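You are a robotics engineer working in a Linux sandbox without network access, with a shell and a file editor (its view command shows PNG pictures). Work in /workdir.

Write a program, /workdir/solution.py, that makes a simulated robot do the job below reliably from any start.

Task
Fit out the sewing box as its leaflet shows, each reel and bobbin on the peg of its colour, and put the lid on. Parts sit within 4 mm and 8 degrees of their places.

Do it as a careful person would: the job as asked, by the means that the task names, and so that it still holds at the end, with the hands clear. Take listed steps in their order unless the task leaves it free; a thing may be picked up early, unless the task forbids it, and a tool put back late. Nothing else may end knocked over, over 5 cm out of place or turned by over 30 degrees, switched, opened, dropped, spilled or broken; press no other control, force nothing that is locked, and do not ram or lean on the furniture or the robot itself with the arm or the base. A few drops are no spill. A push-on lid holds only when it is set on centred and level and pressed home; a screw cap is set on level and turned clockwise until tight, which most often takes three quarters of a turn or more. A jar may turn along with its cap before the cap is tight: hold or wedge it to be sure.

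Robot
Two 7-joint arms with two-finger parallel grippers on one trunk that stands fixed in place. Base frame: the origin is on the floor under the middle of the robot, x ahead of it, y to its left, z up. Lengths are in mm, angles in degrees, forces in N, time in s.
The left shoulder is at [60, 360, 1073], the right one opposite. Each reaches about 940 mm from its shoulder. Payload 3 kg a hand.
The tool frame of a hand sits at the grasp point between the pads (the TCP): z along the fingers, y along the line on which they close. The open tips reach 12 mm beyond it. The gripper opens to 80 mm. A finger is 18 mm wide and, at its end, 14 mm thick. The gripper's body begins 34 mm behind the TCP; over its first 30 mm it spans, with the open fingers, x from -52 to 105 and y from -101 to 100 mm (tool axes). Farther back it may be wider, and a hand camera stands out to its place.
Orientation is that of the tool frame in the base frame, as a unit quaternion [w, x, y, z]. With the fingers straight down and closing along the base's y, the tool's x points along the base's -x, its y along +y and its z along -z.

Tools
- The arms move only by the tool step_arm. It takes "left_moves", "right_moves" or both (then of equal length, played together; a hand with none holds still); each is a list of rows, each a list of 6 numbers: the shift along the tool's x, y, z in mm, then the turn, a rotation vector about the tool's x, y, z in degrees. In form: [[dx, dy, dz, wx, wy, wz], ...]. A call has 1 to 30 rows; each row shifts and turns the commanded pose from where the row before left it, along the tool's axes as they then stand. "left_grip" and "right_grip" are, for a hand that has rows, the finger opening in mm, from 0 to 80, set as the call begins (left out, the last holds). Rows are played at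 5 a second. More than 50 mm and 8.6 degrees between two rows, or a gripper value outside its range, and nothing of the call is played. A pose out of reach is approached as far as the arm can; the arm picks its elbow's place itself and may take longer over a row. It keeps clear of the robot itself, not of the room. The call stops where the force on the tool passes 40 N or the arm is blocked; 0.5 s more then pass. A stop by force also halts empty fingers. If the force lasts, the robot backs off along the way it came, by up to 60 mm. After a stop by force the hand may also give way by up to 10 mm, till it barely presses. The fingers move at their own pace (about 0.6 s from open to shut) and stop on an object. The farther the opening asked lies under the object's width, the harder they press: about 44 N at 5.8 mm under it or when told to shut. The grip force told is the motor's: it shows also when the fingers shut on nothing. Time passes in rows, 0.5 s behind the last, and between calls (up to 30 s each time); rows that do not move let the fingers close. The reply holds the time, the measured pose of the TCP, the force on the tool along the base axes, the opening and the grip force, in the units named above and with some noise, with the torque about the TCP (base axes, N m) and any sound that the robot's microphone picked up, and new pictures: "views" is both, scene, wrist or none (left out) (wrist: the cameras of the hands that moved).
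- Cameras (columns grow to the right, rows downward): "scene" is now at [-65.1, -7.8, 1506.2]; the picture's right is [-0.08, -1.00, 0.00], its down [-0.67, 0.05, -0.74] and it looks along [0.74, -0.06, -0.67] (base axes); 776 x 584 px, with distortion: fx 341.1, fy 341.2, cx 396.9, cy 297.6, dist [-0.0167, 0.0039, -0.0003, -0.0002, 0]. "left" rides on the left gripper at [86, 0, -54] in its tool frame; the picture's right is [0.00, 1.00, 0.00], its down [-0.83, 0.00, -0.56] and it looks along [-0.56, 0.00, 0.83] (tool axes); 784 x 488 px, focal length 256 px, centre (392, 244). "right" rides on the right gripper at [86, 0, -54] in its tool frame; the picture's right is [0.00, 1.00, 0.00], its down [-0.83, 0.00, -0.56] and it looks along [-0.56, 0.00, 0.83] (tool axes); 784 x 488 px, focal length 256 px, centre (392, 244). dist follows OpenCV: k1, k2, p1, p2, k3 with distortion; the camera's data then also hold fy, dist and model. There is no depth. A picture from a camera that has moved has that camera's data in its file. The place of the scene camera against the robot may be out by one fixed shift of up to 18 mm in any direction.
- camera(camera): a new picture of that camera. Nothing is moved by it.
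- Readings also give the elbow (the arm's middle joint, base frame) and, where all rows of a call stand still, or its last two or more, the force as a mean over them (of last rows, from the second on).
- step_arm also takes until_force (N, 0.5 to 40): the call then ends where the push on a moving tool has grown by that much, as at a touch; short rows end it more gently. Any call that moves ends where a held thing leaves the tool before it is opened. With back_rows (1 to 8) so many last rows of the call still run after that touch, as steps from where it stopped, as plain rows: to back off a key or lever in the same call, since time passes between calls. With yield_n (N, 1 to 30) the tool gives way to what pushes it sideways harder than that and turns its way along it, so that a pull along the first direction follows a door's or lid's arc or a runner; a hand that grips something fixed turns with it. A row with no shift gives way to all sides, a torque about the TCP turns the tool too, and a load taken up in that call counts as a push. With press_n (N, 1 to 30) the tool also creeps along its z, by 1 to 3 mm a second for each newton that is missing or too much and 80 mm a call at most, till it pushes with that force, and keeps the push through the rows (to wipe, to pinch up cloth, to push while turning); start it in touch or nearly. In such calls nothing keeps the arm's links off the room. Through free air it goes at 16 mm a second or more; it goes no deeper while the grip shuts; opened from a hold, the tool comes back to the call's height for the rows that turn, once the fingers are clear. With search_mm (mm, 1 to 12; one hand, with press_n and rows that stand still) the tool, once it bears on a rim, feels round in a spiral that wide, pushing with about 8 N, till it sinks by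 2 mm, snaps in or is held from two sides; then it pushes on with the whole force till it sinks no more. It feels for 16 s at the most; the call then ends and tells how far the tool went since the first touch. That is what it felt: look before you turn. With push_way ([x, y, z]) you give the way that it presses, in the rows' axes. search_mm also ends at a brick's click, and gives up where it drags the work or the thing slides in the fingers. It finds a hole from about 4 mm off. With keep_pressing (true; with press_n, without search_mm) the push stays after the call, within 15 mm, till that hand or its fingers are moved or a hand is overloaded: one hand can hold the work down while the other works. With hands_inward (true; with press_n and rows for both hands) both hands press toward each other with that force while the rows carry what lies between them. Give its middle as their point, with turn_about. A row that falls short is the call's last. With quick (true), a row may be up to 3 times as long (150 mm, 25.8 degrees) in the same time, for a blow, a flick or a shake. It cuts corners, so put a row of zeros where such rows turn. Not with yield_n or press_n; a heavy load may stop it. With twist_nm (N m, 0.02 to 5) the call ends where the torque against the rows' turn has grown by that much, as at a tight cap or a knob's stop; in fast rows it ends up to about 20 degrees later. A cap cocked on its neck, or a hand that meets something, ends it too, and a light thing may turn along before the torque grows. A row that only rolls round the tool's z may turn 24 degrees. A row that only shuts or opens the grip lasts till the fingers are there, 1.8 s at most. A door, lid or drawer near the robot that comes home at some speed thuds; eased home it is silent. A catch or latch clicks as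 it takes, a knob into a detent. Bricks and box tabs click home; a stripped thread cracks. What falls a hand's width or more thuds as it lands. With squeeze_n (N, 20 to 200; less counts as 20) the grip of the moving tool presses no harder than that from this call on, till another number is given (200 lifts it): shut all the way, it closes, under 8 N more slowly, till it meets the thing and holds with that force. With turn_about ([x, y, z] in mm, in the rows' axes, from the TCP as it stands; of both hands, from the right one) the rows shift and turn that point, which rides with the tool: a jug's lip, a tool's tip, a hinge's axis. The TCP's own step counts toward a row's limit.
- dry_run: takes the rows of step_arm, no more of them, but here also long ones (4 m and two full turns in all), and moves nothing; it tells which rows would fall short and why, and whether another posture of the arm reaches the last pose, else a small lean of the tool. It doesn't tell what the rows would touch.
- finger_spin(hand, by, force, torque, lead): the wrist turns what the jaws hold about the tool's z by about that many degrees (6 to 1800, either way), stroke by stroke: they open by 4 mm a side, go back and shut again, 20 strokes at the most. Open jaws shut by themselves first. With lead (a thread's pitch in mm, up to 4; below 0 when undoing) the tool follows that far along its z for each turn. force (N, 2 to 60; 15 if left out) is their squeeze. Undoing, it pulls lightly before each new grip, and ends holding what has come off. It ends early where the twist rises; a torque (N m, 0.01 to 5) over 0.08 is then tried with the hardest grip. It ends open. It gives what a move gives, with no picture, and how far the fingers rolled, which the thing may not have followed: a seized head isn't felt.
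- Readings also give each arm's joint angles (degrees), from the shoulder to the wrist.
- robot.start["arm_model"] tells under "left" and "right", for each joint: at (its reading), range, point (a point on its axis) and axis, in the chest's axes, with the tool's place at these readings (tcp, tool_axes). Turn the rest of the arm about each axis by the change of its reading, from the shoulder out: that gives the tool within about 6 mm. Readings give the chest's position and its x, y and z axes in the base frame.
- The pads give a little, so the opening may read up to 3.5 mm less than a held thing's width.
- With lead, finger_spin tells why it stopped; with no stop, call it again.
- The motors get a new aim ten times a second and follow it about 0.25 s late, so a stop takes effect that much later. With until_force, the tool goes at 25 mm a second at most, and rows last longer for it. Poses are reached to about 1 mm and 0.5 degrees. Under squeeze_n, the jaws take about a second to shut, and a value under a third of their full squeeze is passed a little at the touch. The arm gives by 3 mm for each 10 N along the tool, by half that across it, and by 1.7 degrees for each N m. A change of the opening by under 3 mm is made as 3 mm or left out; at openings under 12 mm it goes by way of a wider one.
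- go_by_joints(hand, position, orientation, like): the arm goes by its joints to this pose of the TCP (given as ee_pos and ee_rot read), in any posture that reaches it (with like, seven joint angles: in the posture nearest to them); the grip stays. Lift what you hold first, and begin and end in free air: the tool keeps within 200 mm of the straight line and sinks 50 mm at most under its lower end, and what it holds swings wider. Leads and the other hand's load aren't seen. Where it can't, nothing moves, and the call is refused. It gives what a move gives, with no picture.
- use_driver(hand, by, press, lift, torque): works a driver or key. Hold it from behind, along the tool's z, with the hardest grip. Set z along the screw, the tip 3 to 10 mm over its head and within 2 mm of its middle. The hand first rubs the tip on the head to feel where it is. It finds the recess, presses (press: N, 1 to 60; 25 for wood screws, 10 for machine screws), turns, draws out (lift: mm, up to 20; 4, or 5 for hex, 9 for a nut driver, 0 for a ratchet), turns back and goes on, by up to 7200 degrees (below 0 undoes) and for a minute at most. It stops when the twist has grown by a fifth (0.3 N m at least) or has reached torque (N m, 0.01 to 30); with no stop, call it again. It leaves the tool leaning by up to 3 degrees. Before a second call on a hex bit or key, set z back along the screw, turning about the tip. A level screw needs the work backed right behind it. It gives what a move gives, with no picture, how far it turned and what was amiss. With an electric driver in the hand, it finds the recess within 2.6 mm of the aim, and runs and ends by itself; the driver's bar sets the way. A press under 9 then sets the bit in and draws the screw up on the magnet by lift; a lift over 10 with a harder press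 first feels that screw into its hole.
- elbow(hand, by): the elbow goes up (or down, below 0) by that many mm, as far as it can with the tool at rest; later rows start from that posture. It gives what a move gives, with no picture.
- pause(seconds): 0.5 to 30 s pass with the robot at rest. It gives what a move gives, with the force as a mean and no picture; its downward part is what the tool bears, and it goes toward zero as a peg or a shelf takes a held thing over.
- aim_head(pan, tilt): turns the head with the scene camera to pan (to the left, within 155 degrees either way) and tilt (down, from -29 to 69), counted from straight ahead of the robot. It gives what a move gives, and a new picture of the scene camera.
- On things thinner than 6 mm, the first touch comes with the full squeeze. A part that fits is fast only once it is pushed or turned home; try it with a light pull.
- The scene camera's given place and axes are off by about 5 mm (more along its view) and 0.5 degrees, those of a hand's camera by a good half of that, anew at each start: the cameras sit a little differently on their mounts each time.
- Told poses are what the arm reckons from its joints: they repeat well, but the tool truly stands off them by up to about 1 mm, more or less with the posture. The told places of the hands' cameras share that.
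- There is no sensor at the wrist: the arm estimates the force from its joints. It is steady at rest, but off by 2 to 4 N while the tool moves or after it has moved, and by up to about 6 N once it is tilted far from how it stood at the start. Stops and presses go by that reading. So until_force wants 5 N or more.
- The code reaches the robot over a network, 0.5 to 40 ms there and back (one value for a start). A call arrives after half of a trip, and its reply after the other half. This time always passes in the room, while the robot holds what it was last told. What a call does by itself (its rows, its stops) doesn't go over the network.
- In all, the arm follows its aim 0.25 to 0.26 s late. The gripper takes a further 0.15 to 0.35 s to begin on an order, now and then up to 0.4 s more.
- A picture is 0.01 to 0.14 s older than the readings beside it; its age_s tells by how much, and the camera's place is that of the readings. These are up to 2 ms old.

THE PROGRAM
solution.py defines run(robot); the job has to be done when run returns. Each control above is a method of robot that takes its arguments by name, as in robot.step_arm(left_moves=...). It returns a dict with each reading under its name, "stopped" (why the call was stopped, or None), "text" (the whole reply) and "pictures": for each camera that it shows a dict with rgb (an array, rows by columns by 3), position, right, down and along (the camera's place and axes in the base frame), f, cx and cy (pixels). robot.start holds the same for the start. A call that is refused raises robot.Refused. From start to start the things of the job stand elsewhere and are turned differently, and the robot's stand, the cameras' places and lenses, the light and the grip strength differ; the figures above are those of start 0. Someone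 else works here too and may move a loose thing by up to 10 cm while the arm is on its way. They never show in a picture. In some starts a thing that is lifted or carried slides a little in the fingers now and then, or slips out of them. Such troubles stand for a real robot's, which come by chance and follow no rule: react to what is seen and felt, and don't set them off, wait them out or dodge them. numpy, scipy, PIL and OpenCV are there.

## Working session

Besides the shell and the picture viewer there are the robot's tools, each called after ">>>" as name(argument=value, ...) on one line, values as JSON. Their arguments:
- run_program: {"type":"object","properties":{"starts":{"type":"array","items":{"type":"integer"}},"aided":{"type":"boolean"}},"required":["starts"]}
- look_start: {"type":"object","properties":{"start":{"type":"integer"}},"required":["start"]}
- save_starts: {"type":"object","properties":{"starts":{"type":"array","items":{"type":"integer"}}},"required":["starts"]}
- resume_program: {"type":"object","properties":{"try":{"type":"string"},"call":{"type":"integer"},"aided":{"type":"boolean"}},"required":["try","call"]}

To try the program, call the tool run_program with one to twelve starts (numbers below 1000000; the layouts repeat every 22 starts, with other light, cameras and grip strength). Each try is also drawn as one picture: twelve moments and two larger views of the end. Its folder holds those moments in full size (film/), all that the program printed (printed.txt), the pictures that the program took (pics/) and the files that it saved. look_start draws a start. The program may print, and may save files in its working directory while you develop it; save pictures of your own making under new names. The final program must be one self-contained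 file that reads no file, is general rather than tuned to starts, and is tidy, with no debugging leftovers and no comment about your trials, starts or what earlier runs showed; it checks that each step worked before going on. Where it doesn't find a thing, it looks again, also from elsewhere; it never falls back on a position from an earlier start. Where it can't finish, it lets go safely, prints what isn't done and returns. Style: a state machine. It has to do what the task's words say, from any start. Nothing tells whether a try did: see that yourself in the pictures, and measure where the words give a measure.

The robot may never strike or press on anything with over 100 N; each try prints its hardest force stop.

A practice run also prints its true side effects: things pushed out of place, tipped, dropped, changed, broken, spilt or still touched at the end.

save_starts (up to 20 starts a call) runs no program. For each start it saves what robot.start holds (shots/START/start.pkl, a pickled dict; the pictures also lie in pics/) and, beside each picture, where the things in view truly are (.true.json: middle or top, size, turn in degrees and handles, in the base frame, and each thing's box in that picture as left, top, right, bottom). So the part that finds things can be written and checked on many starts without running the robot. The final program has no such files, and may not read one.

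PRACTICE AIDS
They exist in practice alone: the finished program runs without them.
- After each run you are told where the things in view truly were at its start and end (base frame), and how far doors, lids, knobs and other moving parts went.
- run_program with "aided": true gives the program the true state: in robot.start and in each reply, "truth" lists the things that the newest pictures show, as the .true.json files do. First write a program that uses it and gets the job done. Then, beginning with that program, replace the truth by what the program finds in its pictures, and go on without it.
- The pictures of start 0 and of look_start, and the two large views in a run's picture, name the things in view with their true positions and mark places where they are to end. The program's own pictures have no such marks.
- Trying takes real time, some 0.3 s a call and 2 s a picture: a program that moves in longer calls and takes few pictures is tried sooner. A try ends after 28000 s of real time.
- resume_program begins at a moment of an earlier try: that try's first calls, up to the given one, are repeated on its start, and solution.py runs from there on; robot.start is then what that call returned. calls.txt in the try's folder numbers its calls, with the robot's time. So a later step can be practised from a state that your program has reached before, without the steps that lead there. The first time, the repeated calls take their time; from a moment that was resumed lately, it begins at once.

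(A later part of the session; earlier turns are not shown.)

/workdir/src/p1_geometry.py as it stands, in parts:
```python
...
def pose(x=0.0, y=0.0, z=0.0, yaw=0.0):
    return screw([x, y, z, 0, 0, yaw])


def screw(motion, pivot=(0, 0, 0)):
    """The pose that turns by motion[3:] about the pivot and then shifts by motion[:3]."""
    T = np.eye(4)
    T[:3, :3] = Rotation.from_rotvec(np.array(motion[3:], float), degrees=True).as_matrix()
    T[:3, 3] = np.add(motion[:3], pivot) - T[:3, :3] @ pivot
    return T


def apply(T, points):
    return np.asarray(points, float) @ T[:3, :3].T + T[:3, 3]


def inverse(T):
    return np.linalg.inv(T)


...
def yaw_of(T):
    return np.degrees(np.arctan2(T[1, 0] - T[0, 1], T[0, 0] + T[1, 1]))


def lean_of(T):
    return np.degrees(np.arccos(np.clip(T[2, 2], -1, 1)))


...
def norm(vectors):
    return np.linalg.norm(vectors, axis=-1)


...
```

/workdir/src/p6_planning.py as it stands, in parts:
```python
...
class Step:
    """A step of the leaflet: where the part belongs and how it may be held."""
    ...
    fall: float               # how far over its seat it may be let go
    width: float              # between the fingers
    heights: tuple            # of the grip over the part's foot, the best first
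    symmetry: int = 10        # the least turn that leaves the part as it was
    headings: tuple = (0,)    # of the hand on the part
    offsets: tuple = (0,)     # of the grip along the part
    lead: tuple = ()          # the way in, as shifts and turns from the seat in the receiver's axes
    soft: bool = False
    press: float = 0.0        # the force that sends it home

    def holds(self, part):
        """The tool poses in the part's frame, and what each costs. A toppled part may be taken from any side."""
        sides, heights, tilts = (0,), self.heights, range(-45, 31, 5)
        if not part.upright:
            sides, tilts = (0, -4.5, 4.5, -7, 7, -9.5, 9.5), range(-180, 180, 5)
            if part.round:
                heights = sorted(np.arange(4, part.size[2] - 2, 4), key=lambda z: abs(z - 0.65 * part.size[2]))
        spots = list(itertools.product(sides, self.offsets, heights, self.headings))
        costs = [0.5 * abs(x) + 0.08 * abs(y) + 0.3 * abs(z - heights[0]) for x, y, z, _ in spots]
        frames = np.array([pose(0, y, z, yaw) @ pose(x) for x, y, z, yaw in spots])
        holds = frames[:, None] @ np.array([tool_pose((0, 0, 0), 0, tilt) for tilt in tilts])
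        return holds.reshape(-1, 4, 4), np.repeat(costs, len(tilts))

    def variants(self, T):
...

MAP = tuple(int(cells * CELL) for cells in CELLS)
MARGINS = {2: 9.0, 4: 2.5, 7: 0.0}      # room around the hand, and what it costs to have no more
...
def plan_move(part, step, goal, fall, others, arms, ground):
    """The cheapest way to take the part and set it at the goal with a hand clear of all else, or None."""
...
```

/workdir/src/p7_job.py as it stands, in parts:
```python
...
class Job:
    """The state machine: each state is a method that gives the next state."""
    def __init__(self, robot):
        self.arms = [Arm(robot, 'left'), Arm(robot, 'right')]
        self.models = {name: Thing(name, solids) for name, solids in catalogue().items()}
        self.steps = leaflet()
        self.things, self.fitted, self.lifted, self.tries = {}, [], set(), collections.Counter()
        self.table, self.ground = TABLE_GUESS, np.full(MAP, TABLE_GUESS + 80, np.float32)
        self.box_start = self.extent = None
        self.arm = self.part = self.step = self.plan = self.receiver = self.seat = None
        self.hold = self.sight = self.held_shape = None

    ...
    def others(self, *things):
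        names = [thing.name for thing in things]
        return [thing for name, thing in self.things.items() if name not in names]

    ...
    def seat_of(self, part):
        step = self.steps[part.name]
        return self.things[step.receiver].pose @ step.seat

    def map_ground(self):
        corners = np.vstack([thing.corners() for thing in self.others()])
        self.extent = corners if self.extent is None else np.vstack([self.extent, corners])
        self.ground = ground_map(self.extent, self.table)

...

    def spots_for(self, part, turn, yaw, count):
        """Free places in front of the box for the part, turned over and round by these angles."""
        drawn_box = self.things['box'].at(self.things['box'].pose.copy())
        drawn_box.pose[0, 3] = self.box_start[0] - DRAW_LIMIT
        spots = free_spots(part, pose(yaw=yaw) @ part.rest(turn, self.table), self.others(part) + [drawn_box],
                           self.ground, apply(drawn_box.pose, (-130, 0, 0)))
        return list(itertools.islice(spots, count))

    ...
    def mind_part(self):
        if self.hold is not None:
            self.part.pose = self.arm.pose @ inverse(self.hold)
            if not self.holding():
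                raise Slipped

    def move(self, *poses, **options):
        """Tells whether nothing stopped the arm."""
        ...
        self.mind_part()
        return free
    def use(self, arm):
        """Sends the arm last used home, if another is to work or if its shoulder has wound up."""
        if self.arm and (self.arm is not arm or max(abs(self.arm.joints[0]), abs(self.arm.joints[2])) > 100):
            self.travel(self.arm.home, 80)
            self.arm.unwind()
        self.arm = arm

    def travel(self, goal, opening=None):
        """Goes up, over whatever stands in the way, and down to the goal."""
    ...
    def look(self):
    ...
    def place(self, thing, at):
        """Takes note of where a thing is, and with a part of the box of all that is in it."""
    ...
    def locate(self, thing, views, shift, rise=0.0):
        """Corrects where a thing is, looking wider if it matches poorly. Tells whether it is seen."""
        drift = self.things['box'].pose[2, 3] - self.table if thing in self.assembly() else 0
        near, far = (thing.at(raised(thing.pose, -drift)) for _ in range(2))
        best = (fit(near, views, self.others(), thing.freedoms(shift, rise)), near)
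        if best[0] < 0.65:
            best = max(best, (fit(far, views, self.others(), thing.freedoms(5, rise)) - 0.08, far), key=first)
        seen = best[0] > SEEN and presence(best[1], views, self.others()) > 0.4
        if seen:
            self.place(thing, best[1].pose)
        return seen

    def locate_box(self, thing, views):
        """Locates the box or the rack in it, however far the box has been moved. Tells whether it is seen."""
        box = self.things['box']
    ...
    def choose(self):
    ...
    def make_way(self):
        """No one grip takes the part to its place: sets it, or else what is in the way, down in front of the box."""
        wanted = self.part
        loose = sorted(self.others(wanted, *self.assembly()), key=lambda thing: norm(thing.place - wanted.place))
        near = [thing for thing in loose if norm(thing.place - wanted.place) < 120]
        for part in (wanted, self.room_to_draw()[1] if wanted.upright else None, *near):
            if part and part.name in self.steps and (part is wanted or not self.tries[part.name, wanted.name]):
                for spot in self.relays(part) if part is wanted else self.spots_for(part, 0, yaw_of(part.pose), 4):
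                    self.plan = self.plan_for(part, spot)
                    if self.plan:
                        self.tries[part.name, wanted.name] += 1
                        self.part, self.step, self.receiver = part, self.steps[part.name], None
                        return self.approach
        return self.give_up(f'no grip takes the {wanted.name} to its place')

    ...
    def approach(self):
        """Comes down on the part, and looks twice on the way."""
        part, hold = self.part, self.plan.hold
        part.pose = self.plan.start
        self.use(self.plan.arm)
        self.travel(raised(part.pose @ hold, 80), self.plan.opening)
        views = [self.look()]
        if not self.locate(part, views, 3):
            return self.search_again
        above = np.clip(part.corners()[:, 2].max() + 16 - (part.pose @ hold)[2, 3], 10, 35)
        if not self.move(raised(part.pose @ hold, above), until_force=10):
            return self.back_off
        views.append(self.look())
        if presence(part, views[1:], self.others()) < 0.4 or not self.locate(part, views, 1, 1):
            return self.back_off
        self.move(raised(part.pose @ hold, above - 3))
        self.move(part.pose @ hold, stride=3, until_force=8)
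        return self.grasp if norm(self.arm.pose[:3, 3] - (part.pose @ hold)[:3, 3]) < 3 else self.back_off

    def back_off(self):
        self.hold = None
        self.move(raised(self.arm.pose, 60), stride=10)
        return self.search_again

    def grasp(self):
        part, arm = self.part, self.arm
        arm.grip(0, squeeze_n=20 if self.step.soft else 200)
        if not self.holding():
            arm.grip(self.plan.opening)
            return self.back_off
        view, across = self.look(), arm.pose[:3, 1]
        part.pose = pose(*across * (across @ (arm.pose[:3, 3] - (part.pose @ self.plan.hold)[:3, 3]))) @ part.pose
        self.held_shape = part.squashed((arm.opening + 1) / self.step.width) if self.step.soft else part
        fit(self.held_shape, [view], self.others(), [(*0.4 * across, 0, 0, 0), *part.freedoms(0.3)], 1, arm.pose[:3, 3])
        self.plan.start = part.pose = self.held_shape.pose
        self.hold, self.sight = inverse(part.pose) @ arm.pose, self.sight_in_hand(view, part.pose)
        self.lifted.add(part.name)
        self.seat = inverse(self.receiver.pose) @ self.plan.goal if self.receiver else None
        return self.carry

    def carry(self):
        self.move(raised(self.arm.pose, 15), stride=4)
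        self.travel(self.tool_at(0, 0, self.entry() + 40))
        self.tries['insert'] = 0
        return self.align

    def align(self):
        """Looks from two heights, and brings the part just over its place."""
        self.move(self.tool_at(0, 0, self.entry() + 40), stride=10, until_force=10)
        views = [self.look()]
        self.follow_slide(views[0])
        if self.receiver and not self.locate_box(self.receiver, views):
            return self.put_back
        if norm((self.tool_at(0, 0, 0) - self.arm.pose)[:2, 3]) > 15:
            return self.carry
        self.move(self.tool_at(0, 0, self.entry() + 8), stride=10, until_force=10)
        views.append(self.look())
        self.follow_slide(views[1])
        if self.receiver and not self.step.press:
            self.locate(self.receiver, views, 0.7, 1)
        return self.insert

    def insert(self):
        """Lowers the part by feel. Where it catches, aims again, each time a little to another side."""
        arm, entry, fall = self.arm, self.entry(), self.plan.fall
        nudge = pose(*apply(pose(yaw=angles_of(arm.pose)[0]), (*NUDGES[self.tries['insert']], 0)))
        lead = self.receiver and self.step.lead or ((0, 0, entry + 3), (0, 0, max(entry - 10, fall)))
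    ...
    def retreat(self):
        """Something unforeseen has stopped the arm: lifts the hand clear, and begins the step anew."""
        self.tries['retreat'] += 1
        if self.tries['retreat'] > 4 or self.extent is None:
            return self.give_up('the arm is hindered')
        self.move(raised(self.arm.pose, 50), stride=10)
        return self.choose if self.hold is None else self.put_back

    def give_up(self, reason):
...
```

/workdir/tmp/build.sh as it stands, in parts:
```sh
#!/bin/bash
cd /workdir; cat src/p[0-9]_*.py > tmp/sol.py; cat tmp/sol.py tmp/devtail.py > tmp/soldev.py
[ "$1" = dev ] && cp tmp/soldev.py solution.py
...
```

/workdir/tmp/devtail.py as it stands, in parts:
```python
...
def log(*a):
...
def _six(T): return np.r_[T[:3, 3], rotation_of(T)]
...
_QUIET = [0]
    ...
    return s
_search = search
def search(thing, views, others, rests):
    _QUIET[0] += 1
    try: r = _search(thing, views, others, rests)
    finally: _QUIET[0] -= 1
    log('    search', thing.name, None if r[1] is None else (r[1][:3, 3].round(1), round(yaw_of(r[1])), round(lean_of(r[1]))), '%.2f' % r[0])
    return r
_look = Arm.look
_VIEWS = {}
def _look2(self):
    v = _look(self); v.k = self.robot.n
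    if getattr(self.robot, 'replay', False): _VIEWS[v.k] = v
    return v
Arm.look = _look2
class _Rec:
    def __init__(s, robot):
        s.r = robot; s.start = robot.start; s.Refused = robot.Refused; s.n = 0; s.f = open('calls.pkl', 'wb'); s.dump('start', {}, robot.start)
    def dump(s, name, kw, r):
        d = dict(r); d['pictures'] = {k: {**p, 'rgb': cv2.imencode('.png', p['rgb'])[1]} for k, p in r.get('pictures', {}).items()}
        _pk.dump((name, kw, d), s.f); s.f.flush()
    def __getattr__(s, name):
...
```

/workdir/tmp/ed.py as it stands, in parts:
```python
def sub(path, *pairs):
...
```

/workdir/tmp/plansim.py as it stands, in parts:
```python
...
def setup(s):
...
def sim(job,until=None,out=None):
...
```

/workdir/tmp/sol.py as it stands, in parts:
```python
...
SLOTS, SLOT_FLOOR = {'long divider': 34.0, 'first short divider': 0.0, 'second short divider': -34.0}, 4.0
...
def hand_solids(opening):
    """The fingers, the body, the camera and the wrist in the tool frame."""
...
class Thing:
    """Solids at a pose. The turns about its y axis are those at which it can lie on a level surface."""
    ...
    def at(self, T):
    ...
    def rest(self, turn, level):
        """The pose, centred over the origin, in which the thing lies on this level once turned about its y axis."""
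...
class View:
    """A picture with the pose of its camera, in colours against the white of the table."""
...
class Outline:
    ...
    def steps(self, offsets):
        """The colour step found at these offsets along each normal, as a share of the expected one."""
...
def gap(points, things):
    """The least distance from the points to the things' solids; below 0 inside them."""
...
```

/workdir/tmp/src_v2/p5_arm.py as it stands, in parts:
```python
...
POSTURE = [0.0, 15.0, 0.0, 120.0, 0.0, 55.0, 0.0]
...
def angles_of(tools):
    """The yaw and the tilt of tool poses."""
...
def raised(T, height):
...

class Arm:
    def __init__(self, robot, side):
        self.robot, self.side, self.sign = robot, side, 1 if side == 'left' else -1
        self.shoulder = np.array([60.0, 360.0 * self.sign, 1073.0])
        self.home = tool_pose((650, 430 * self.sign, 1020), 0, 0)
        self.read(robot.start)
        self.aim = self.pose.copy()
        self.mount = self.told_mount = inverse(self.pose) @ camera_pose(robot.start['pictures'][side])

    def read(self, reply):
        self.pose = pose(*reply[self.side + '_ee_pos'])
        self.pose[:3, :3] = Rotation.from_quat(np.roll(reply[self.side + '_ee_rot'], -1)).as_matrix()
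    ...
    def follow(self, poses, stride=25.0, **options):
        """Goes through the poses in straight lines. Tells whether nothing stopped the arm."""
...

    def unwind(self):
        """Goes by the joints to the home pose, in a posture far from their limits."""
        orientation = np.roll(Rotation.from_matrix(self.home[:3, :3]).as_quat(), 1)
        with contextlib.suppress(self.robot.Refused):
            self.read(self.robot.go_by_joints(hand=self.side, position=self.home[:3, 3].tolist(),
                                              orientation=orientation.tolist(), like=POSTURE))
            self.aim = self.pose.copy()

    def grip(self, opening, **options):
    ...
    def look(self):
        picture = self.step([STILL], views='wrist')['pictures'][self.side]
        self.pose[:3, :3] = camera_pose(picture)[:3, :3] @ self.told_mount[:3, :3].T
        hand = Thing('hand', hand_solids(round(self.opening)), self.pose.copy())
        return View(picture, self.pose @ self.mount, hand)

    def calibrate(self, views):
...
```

```bash
cd /workdir/tmp; python - <<'E'
from ed import sub
sub('p5_arm.py',
'''    def unwind(self):
        """Goes by the joints to the home pose, in a posture far from their limits."""
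        orientation = np.roll(Rotation.from_matrix(self.home[:3, :3]).as_quat(), 1)
        with contextlib.suppress(self.robot.Refused):
            self.read(self.robot.go_by_joints(hand=self.side, position=self.home[:3, 3].tolist(),
                                              orientation=orientation.tolist(), like=POSTURE))
            self.aim = self.pose.copy()
''','''    def swing(self, goal):
        """Goes by the joints to the goal, in a posture far from their limits. Tells whether it got there."""
        orientation = np.roll(Rotation.from_matrix(goal[:3, :3]).as_quat(), 1)
        with contextlib.suppress(self.robot.Refused):
            self.read(self.robot.go_by_joints(hand=self.side, position=goal[:3, 3].tolist(),
                                              orientation=orientation.tolist(), like=POSTURE))
            self.aim = self.pose.copy()
        return norm(self.pose[:3, 3] - goal[:3, 3]) < 5

    def hand(self, name='hand'):
        return Thing(name, hand_solids(round(self.opening)), self.pose.copy())
''',
"""        hand = Thing('hand', hand_solids(round(self.opening)), self.pose.copy())
        return View(picture, self.pose @ self.mount, hand)
""","""        return View(picture, self.pose @ self.mount, self.hand())
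""",
"""        self.read(robot.start)
""","""        self.offers = [pose(620, 0, 1000, -57 * self.sign) @ screw([0, 0, 0, 0, 90, 0]) @ pose(yaw=s) for s in (90, -90)]
        self.read(robot.start)
""",
"""class Arm:
""",'''class Arm:
    """An arm with its camera. In the offering poses its fingers lie level, one over the other."""

''')
sub('p6_planning.py',
"""    press: float = 0.0        # the force that sends it home
""","""    press: float = 0.0        # the force that sends it home
    lying: np.ndarray = None  # for a grip on the part as it lies flat: its pose on the level at the origin
""",
"""        if not part.upright:
            sides,""","""        if not part.upright and self.lying is None:
            sides,""",
"""        return holds.reshape(-1, 4, 4), np.repeat(costs, len(tilts))
""","""        if self.lying is not None:
            holds = inverse(self.lying) @ holds
        return holds.reshape(-1, 4, 4), np.repeat(costs, len(tilts))
""",
"""MAP = tuple(""",'''def edge_grips(divider):
    """Ways to take a divider that lies flat by its edges."""
    lying, end = divider.rest(-90 * np.sign(divider.pose[2, 0]), 0), min(divider.size[1] / 2 - 9, 40)
    return [Step('', None, 0, 0, 22, (13.7, 14.7, 15.7), 360, (heading,), (offset,), lying=lying)
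            for heading in (90, -90) for offset in (end, -end)]


MAP = tuple(''')
sub('p7_job.py',
"self.hold = self.sight = self.held_shape = None","self.hold = self.sight = self.held_shape = self.offered = None\n        self.levels = []",
"            self.arm.unwind()\n        self.arm = arm","            self.arm.swing(self.arm.home)\n        self.arm = arm",
"            self.arm.unwind()\n","            self.arm.swing(self.arm.home)\n",
"""    def spots_for(""",'''    def plan_taking(self, part, giver):
        """How the other hand can take the part from the giver's and fit it."""
        takers = [arm for arm in self.arms if arm.side != giver.name]
        return plan_move(part, self.steps[part.name], self.seat_of(part), 0, self.others(part, giver) + [giver],
                         takers, self.ground)

    def turnovers(self, part):
        """The ways for one hand to hold a flat divider up on its edge for the other: cost, grip and plan."""
        for arm, step in itertools.product(self.arms, edge_grips(part)):
            plan = plan_move(part, step, part.pose, 0, self.others(part), [arm], self.ground)
            if plan:
                offer = max(arm.offers, key=lambda tool: (tool @ inverse(plan.hold))[2, 2])
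                plan.goal = offer @ inverse(plan.hold)
                taking = self.plan_taking(part.at(plan.goal), Thing(arm.side, hand_solids(22), offer))
                if taking:
                    yield plan.cost + taking.cost, step, plan

    def spots_for(''',
"""        wanted = self.part
""","""        wanted = self.part
        if wanted.name in SLOTS and not wanted.upright:
            ways = list(self.turnovers(wanted))
            if ways:
                (_, self.step, self.plan), self.receiver = min(ways, key=first), None
                return self.approach
""",
"""        if not self.locate(part, views, 3):
            return self.search_again
""","""        if not self.locate(part, views, 3):
            return self.back_off
""",
"""        self.move(raised(self.arm.pose, 60), stride=10)
        return self.search_again
""","""        self.move(raised(self.arm.pose, 60), stride=10)
        return self.lay_down if self.offered else self.search_again
""",
"""        view, across = self.look(), arm.pose[:3, 1]
""","""        if self.offered:
            giver = self.offered.arm
            giver.grip(40)
            giver.follow([giver.pose @ pose(z=-110)], stride=15)
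            giver.swing(giver.home)
            self.offered = None
            del self.things[giver.side]
        view, across = self.look(), arm.pose[:3, 1]
""",
"""if self.receiver else None
        return self.carry
""","""if self.receiver else None
        return self.carry if self.step.lying is None else self.offer

    def offer(self):
        \"\"\"Holds a divider that lay flat up on its edge, for the other hand to take.\"\"\"
        arm, part = self.arm, self.part
        self.move(raised(arm.pose, 15), stride=4)
        self.move(raised(arm.pose, self.plan.goal[2, 3] - arm.pose[2, 3]))
        there = arm.swing(self.plan.goal @ self.plan.hold)
        self.mind_part()
        self.things[arm.side] = arm.hand(arm.side)
        self.offered, self.plan = self.plan, self.plan_taking(part, self.things[arm.side]) if there else None
        self.hold, self.step, self.receiver = None, self.steps[part.name], self.things['box']
        if not self.plan:
            return self.lay_down
        self.arm = self.plan.arm
        return self.approach

    def lay_down(self):
        \"\"\"The other hand could not take the divider: it goes back to where it lay.\"\"\"
        self.plan, self.offered = self.offered, None
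        self.use(self.plan.arm)
        del self.things[self.arm.side]
        self.arm.swing(self.arm.home)
        self.part.pose = self.plan.start
        self.travel(raised(self.part.pose @ self.plan.hold, 3))
        self.arm.grip(self.plan.opening)
        return self.back_off
""",
"""        return self.choose if self.hold is None else self.put_back
""","""        if self.offered:
            return self.lay_down
        return self.choose if self.hold is None else self.put_back
""",
"""        if seen:
            self.place(thing, best[1].pose)
""","""        if seen:
            self.place(thing, best[1].pose)
        if seen and thing.name == 'box':
            self.levels.append(thing.pose[2, 3])
            self.table = np.median(self.levels)
""")
s=open('devtail.py').read()
a=s.index('_search = search');b=s.index('_look = Arm.look')
s=s[:a]+'''_search = search
def search(thing, views, others, *a, **k):
    _QUIET[0] += 1; t0 = _time.process_time()
    try: r = _search(thing, views, others, *a, **k)
    finally: _QUIET[0] -= 1
    log('    search', thing.name, a[1:], None if r[1] is None else (r[1][:3, 3].round(1), round(yaw_of(r[1])), round(lean_of(r[1]))), '%.2f' % r[0], '%.0fs' % (_time.process_time() - t0))
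    return r
_presence = presence
def presence(thing, views, others, rivals=()):
    p = _presence(thing, views, others, rivals)
    if not _QUIET[0] and p < 0.7: log('    presence', thing.name, '%.2f' % p)
    return p
_fs = Job.follow_slide
def _fs2(self, view):
    h = self.hold.copy(); s0 = self.sight[0]; _QUIET[0] += 1
    try: _fs(self, view)
    finally: _QUIET[0] -= 1
    if not np.allclose(h, self.hold): log('    SLIDE', _six(h @ inverse(self.hold)), '%.2f > %.2f' % (s0, self.sight[0]))
Job.follow_slide = _fs2
'''+s[b:]
open('devtail.py','w').write(s)
E
./build.sh; cat > t4.py <<'E'
from plansim import *
rng=np.random.default_rng(int(sys.argv[1]))
for s in map(int,sys.argv[2:]):
    for name in SLOTS:
        job=setup(s);sim(job,name)
        part=job.things[name]
        for k in range(99):
            part.pose=pose(rng.uniform(600,800),rng.uniform(-50,260),0,rng.uniform(-180,180))@part.rest(rng.choice([90,-90]),job.table)
            if gap(apply(part.pose,part.skin),job.others(part))>2: break
        job.map_ground();t0=time.time();st=job.choose()
        if st.__name__=='make_way': st=st()
        p=job.plan
        print(s,name,part.place.round(),'gap %.0f'%gap(apply(part.pose,part.skin),job.others(part)),st.__name__,job.part.name,*((p.arm.side,round(p.cost),np.round(angles_of(p.start@p.hold)),p.hold[:3,3].round(1),job.step.lying is not None) if st.__name__=='approach' else ()),'%.1fs'%(time.time()-t0))
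E
python t4.py 0 0 1 2 3 15 20; python plansim.py $(seq 0 21) | grep -c FAIL
```

```text
0 long divider [614. 105. 742.] gap 6 approach long divider left 4 [-2.  0.] [11.2 40.  11. ] True 0.5s
Stopped, no grip takes the first short divider to its place. Not done: first short divider, second short divider, rack, red reel, yellow reel, green reel, blue reel, red bobbin, yellow bobbin, green bobbin, blue bobbin, needle case, thimble, pincushion, tape measure, button tin, lid.
0 first short divider [741. 205. 742.] gap 11 finish first short divider 3.4s
Stopped, no grip takes the second short divider to its place. Not done: second short divider, rack, red reel, yellow reel, green reel, blue reel, red bobbin, yellow bobbin, green bobbin, blue bobbin, needle case, thimble, pincushion, tape measure, button tin, lid.
0 second short divider [615.  98. 742.] gap 3 finish second short divider 3.2s
1 long divider [625. 175. 742.] gap 3 approach long divider left 4 [11.  0.] [ 11.2 -40.   11. ] True 0.4s
1 first short divider [635. 159. 742.] gap 8 approach second short divider left 3 [-87.  10.] [ 0. 20. 25.] False 3.5s
1 second short divider [605.   1. 742.] gap 10 approach rack left 0 [-84. -10.] [ 0.  0. 53.] False 3.6s
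2 long divider [715.  72. 742.] gap 5 approach rack right 0 [ 80. -10.] [ 0.  0. 53.] False 3.4s
2 first short divider [615. -44. 742.] gap 13 approach first short divider right 3 [119.   0.] [-11.2 -35.   11. ] True 0.2s
2 second short divider [736. 209. 742.] gap 24 approach second short divider left 4 [-177.   -0.] [ 11.2 -35.   11. ] True 0.2s
3 long divider [601.  50. 742.] gap 16 approach rack left 0 [-76. -10.] [ 0.  0. 53.] False 3.9s
3 first short divider [653. 208. 742.] gap 2 approach second short divider left 3 [-95.  10.] [ 0. 10. 25.] False 3.6s
Stopped, no grip takes the second short divider to its place. Not done: second short divider, rack, red reel, yellow reel, green reel, blue reel, red bobbin, yellow bobbin, green bobbin, blue bobbin, needle case, thimble, pincushion, tape measure, button tin, lid.
3 second short divider [723. 165. 742.] gap 10 finish second short divider 3.1s
15 long divider [602. 100. 742.] gap 14 approach long divider left 4 [-24.   0.] [11.2 40.  11. ] True 0.4s
15 first short divider [697. 260. 742.] gap 15 approach first short divider left 4 [9. 5.] [ 12.2 -35.   11. ] True 0.2s
Stopped, no grip takes the second short divider to its place. Not done: second short divider, rack, red reel, yellow reel, green reel, blue reel, red bobbin, yellow bobbin, green bobbin, blue bobbin, needle case, thimble, pincushion, tape measure, button tin, lid.
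15 second short divider [686. 109. 742.] gap 16 finish second short divider 3.2s
20 long divider [646. 152. 742.] gap 31 approach long divider left 4 [5. 0.] [-11.2 -40.   11. ] True 0.4s
20 first short divider [654. 159. 742.] gap 8 approach first short divider left 8 [-65.   0.] [ 11.2 -35.   11. ] True 0.2s
20 second short divider [624. -26. 742.] gap 28 approach green bobbin left 0 [-110.   -0.] [ 0.  0. 14.] False 3.3s
0
```

```bash
cd /workdir; wc -l src/*.py; cat tmp/build.sh; ls tmp | head -80; ls
```

```text
   20 src/p0_head.py
  116 src/p1_geometry.py
  158 src/p2_models.py
  190 src/p3_vision.py
  173 src/p4_finding.py
  155 src/p5_arm.py
  179 src/p6_planning.py
  565 src/p7_job.py
 1556 total
#!/bin/bash
cd /workdir; cat src/p[0-9]_*.py > tmp/sol.py; cat tmp/sol.py tmp/devtail.py > tmp/soldev.py
[ "$1" = dev ] && cp tmp/soldev.py solution.py
[ "$1" = final ] && cp tmp/sol.py solution.py
python -m py_compile tmp/soldev.py
__pycache__
a.png
b.png
ba.py
ba2.py
ba8.log
ba9.log
build.sh
c1.pkl
c2.pkl
cal.pkl
cal.py
cases_16_31.pkl
cases_16_37.pkl
cases_16_38.pkl
cases_16_41.pkl
cases_16_44.pkl
cl.py
col.py
coll.py
cols.pkl
d1.log
d2.log
det.py
det0.pkl
det1.pkl
det10.pkl
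det11.pkl
det12.pkl
det13.pkl
det14.pkl
det15.pkl
det16.pkl
det17.pkl
det18.pkl
det19.pkl
det2.pkl
det2.py
det20.pkl
det21.pkl
det3.pkl
det4.pkl
det5.pkl
det6.pkl
det7.pkl
det8.pkl
det9.pkl
detall.sh
dev.py
devtail.py
ed.py
geo.py
geom.py
hand.py
ik.py
init22.py
ins.py
ins2.py
ins3.py
j.py
j2.py
leaf.py
leafall.py
leaflet.png
lg.sh
m.py
meas.py
ov.py
ov0.png
ov1.png
ov2.py
p005.pkl
plansim.py
poses22.pkl
pres.py
pres2.py
probe_lib.py
q005.pkl
raw.py
raw2.py
pics
runs
shots
solution.py
src
start0
tmp
```

```bash
cd /workdir; cat src/p0_head.py src/p1*.py src/p2*.py
```

```text
"""Fits out the sewing box as its leaflet shows and puts the lid on.

Every thing is modelled as a few coloured convex solids. The hand cameras find the things by
colour and fit the outlines of these solids to the pictures; the same solids tell which grips
keep the hand clear. A state machine takes the parts in the leaflet's order.
Lengths are in mm, angles in degrees, poses are 4 x 4 matrices in the base frame.
"""
import collections
import contextlib
import copy
import dataclasses
import functools
import itertools

import cv2
import numpy as np
from scipy import ndimage
from scipy.spatial import ConvexHull
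from scipy.spatial.transform import Rotation


# ---------------------------------------------------------------- poses and solids

def pose(x=0.0, y=0.0, z=0.0, yaw=0.0):
    return screw([x, y, z, 0, 0, yaw])


def screw(motion, pivot=(0, 0, 0)):
    """The pose that turns by motion[3:] about the pivot and then shifts by motion[:3]."""
    T = np.eye(4)
    T[:3, :3] = Rotation.from_rotvec(np.array(motion[3:], float), degrees=True).as_matrix()
    T[:3, 3] = np.add(motion[:3], pivot) - T[:3, :3] @ pivot
    return T


def apply(T, points):
    return np.asarray(points, float) @ T[:3, :3].T + T[:3, 3]


def inverse(T):
    return np.linalg.inv(T)


def rotation_of(T):
    return Rotation.from_matrix(T[:3, :3]).as_rotvec(degrees=True)


def yaw_of(T):
    return np.degrees(np.arctan2(T[1, 0] - T[0, 1], T[0, 0] + T[1, 1]))


def lean_of(T):
    return np.degrees(np.arccos(np.clip(T[2, 2], -1, 1)))


def wrap(angle):
    return (angle + 180) % 360 - 180


def norm(vectors):
    return np.linalg.norm(vectors, axis=-1)


def first(pair):
    return pair[0]


class Solid:
    """A convex solid of one stuff."""

    def __init__(self, corners, stuff):
        hull = ConvexHull(corners)
        self.stuff, self.corners, self.triangles = stuff, hull.points, hull.simplices
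        self.centre = self.corners.mean(0)
        self.radius = norm(self.corners - self.centre).max()
        self.planes, face = np.unique(hull.equations.round(5) + 0.0, axis=0, return_inverse=True)
        face = face.ravel()
        self.edges = np.array([(*np.delete(triangle, k), face[i], face[j])
                               for i, triangle in enumerate(hull.simplices)
                               for k, j in enumerate(hull.neighbors[i]) if face[i] < face[j]])

    def outline(self, eye):
        """Both ends of the edges that bound the solid as seen from the eye."""
        front = self.planes[:, :3] @ eye + self.planes[:, 3] > 0
        edges = self.edges[front[self.edges[:, 2]] != front[self.edges[:, 3]]]
        return self.corners[edges[:, 0]], self.corners[edges[:, 1]]

    def hit(self, eye, rays):
        """How far the unit rays go till they enter the solid."""
        reach = np.full(len(rays), np.inf)
        aim = self.centre - eye
        near = np.flatnonzero(aim @ aim - (rays @ aim) ** 2 < self.radius ** 2)
        if len(near):
            slope = rays[near] @ self.planes[:, :3].T + 1e-12
            t = -(self.planes[:, :3] @ eye + self.planes[:, 3]) / slope
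            enter, leave = np.where(slope < 0, t, -np.inf).max(1), np.where(slope > 0, t, np.inf).min(1)
            reach[near] = np.where((enter < leave) & (enter > 0), enter, np.inf)
        return reach

    def distance(self, points):
        return (points @ self.planes[:, :3].T + self.planes[:, 3]).max(-1)

    def skin(self, spacing=2.5):
        """Points spread over the surface."""
        points = []
        for a, b, c in self.corners[self.triangles]:
            n = int(max(norm(a - b), norm(b - c), norm(c - a)) / spacing) + 1
            i, j = np.nonzero(np.add.outer(np.arange(n + 1), np.arange(n + 1)) <= n)
            points.append(a + np.outer(i / n, b - a) + np.outer(j / n, c - a))
        return thinned(np.vstack(points), spacing)


def thinned(points, spacing):
    return points[np.unique(np.round(points / spacing), axis=0, return_index=True)[1]]


def block(xs, ys, zs, stuff):
    return Solid(np.array(list(itertools.product(xs, ys, zs)), float), stuff)


def turned(profile, stuff, x=0.0, y=0.0):
    """A solid turned about an upright axis from its (radius, height) profile."""
    angles = np.radians(np.arange(0, 360, 15))
    return Solid(np.vstack([np.c_[x + 1.005 * r * np.cos(angles), y + 1.005 * r * np.sin(angles), np.full(24, z)]
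                            for r, z in profile]), stuff)


def drum(radius, low, high, stuff, x=0.0, y=0.0):
    return turned([(radius, low), (radius, high)], stuff, x, y)


def frame(outer, inner, zs, stuff):
    """Four walls between two rectangles, each given by its half sizes."""
    return [wall for s in (1, -1) for wall in (
        block((s * inner[0], s * outer[0]), (-outer[1], outer[1]), zs, stuff),
        block((-outer[0], outer[0]), (s * inner[1], s * outer[1]), zs, stuff))]


# ---------------------------------------------------------------- what the things look like

# Colours against the white of the table.
STUFF = {
    'table': (0.85, 0.85, 0.85), 'label': (0.92, 0.92, 0.9), 'finger': (0.65, 0.65, 0.66), 'pad': (0.21, 0.21, 0.21),
    'walnut': (0.39, 0.27, 0.18), 'beech': (0.76, 0.63, 0.47), 'felt': (0.33, 0.41, 0.41), 'rail': (0.3, 0.23, 0.18),
    'glass': (0.45, 0.44, 0.41), 'hole': (0.17, 0.13, 0.1), 'socket': (0.3, 0.24, 0.17), 'brass': (0.64, 0.5, 0.2),
    'red': (0.62, 0.21, 0.21), 'yellow': (0.78, 0.65, 0.2), 'green': (0.23, 0.44, 0.29), 'blue': (0.22, 0.33, 0.59),
    'purple': (0.42, 0.28, 0.54), 'orange': (0.75, 0.4, 0.19), 'teal': (0.19, 0.43, 0.44), 'pink': (0.85, 0.5, 0.66),
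}
PEGS = {'red': 64.0, 'yellow': 32.0, 'green': -32.0, 'blue': -64.0}
FLOOR, WALL_TOP, LIP_TOP, BOARD, SOCKET = 8.0, 30.0, 35.0, 14.0, 10.0
SLOTS, SLOT_FLOOR = {'long divider': 34.0, 'first short divider': 0.0, 'second short divider': -34.0}, 4.0
INSIDE = (64.0, 113.2)
CROSS_X, GROOVE_Y, RACK_X, POST_Y = 13.6, 38.2, 44.0, 96.0


def box_solids():
    ribs = [block((CROSS_X + k * 3.1, CROSS_X + k * 6.4), (s * 109, s * 113), (FLOOR, 28), 'beech')
            for s in (1, -1) for k in (1, -1)]
    ribs += [block((-64, -60), (s * GROOVE_Y + k * 3.1, s * GROOVE_Y + k * 6.4), (FLOOR, 28), 'beech')
             for s in (1, -1) for k in (1, -1)]
    return (frame((72, 121.5), INSIDE, (0, WALL_TOP), 'walnut')
            + frame((67.3, 116.4), (63.7, 112.7), (WALL_TOP, LIP_TOP), 'beech')
            + [block((-64, 64), (-113.2, 113.2), (0, FLOOR), 'felt')] + ribs)


def lid_solids():
    return frame((72, 121.5), (67, 116.4), (0, 54), 'walnut') + [
        block((-67, 67), (-116.4, 116.4), (51, 54.05), 'glass'),
        turned([(10, 54), (6, 64)], 'walnut'), turned([(11.5, 64.5), (11.5, 75), (9.5, 77.5)], 'walnut')]


def divider_solids(half, notches, notched, whole):
    def piece(ys, zs):
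        return Solid(np.array([(x, np.clip(y, bevel - half, half - bevel), np.clip(z, 1 - bevel, 21 + bevel))
                               for x, y, z, bevel in itertools.product((-2.5, 2.5), ys, zs, (0, 1))]), 'beech')
    ends = [-half, *[n + s * 3.1 for n in notches for s in (-1, 1)], half]
    return [piece((-half, half), whole)] + [piece(ends[i:i + 2], notched) for i in range(0, len(ends), 2)]


def holder_solids(filled):
    solids = [block((x + s * 2.7, x + s * 10.7), (-38, 38), (2, 11), 'rail') for x in SLOTS.values() for s in (1, -1)]
    if filled:
        solids += [block((x - 2.5, x + 2.5), (-half, half), (SLOT_FLOOR, SLOT_FLOOR + 22), 'beech')
                   for x, half in zip(SLOTS.values(), (112.5, 44, 44))]
    return solids


def rack_solids():
    solids = [block((-18.8, 18.8), (-111.8, 111.8), (1, BOARD), 'beech'), drum(8.5, BOARD, BOARD + 0.1, 'socket', y=-POST_Y),
              drum(9.4, BOARD, 27, 'beech', y=POST_Y), drum(6, 27, 41, 'beech', y=POST_Y),
              drum(4.6, BOARD, 44, 'walnut'), turned([(7.8, 44), (7.8, 57.5), (5.8, 60)], 'walnut')]
    for colour, y in PEGS.items():
        solids += [drum(14.6, BOARD, BOARD + 0.2, colour, y=y), turned([(3, BOARD), (3, 63), (1.8, 66)], 'beech', y=y)]
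    return solids


def reel_solids(colour):
    return [turned([(11.5, 0), (12.2, 1), (11.9, 2.5)], 'beech'), drum(11.4, 2.5, 33.5, colour),
            turned([(11.9, 33.5), (12.2, 35), (11.5, 36)], 'beech'),
            drum(10.5, 36, 36.05, colour), drum(5, 36, 36.1, 'beech'), drum(3.6, 36, 36.15, 'hole')]


def bobbin_solids(colour):
    return [drum(10, 0, 1.3, colour), drum(9.1, 1.3, 10.7, colour), drum(10, 10.7, 12, colour),
            drum(3.4, 12, 12.1, 'hole')]


@functools.cache
def hand_solids(opening):
    """The fingers, the body, the camera and the wrist in the tool frame."""
    solids = []
    for s in (1, -1):
        def prism(stuff, *levels):
            return Solid(np.array([(0.6 + k * half, s * (opening / 2 + y), z)
                                   for half, ys, z in levels for y in ys for k in (1, -1)]), stuff)
        solids += [prism('pad', (10.1, (0.2, 8.2), -5.8), (7.0, (-0.5, 10.0), 10.2)),
                   prism('finger', (10.1, (8.2, 13.2), -5.8), (7.0, (10.0, 14.8), 10.2)),
                   prism('finger', (10.1, (8.2, 13.7), -5.8), (10.9, (17.9, 24.5), -23.6)),
                   prism('finger', (10.9, (11.5, 24.5), -23.6), (9.5, (11.5, 25.0), -42)),
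                   block((-9, 9), (s * opening / 2, s * (opening / 2 + 14.5)), (-6, 12), 'body')]
    body = [(s * x, y, z) for s in (1, -1) for y in (-102, 102) for x, z in ((21, -34), (31, -60), (31, -105))]
    camera = [(x, y, z) for y in (-14, 14) for x, z in ((72, -60), (90, -49), (111, -71), (93, -85), (30, -105))]
    return solids + [Solid(np.array(body, float), 'body'), Solid(np.array(camera, float), 'body'),
                     block((-52, -28), (-16, 16), (-84, -44), 'body'), drum(46, -220, -105, 'body')]


def catalogue():
    shapes = {
        'box': box_solids(), 'lid': lid_solids(), 'rack': rack_solids(), 'holder': holder_solids(True),
        'long divider': divider_solids(112.5, (-GROOVE_Y, GROOVE_Y), (11, 22), (0, 11)),
        'first short divider': divider_solids(44, (-33.5,), (0, 11.5), (11.5, 22)),
        'second short divider': divider_solids(44, (-33.5,), (0, 11.5), (11.5, 22)),
        'needle case': [drum(7.3, 0, 33.4, 'purple'), drum(8, 33.4, 37.3, 'brass'),
                        turned([(7.8, 37.3), (7.9, 50), (6.8, 53), (3.9, 55), (1, 55.7)], 'purple')],
        'thimble': [drum(9.5, 0, 2, 'brass'), turned([(9, 2), (8.6, 14), (7.8, 19), (6.4, 22)], 'brass')],
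        'pincushion': [drum(26.5, 0, 9.5, 'beech'),
                       turned([(25.5, 9.5), (26, 17), (24.8, 26), (20.5, 32), (6, 35.5)], 'orange')],
        'tape measure': [turned([(24, 0), (25.6, 2), (25.6, 18), (24, 20)], 'teal'), drum(16, 20, 20.1, 'label'),
                         block((-28, -25), (-4, 4), (6, 14), 'finger')],
        'button tin': [drum(25.5, 0, 16, 'pink'), turned([(27, 16), (27, 25.5), (25.5, 27)], 'pink')],
    }
    for colour in PEGS:
        shapes[colour + ' reel'], shapes[colour + ' bobbin'] = reel_solids(colour), bobbin_solids(colour)
    return shapes


class Thing:
    """Solids at a pose. The turns about its y axis are those at which it can lie on a level surface."""

    def __init__(self, name, solids, at=None):
        self.name, self.solids, self.pose = name, solids, at
        self.round = name.split()[-1] not in ('box', 'lid', 'rack', 'holder', 'divider')
        self.sided = name in ('rack', 'holder')
        self.turns = (0, 90, 180) if self.round else {'rack': (0, 104, -104), 'lid': (0,)}.get(name, (0, 90))
        telling = {solid.stuff for solid in solids} - {'beech', 'label', 'hole', 'socket', 'finger', 'rail', 'glass'}
        self.marks = telling - {'walnut', 'brass'} or telling or {'beech'}
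        corners = np.vstack([solid.corners for solid in solids])
        self.size, self.centre = np.ptp(corners, axis=0), (corners.min(0) + corners.max(0)) / 2

    def at(self, T):
        twin = copy.copy(self)
        twin.pose = T
        return twin

    @property
    def place(self):
        return apply(self.pose, self.centre)

    @property
    def upright(self):
        return lean_of(self.pose) < 12

    def skin(self):
        return thinned(np.vstack([solid.skin() for solid in self.solids]), 2.5)

    def corners(self):
        return apply(self.pose, np.vstack([solid.corners for solid in self.solids]))

    def squashed(self, share):
        """The thing as it looks when pinched along its y axis to this share of its width."""
        scale = (share ** -0.2, share, 1)
        return Thing(self.name, [Solid(solid.corners * scale, solid.stuff) for solid in self.solids], self.pose)

    def rest(self, turn, level):
        """The pose, centred over the origin, in which the thing lies on this level once turned about its y axis."""
        turned_over = self.at(screw([0, 0, 0, 0, turn, 0]))
        return pose(*-turned_over.place[:2], level - turned_over.corners()[:, 2].min()) @ turned_over.pose

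    def freedoms(self, shift, rise=0.0, lean=0.0):
        """How the thing can be out of place, as rows of shift and turn."""
        spin = 0.0 if self.round and abs(self.pose[2, 2]) > 0.97 else min(shift * 60 / self.size.max(), 8)
        rows = np.diag([shift, shift, rise, lean, lean, spin])
        return rows[rows.any(1)]
```

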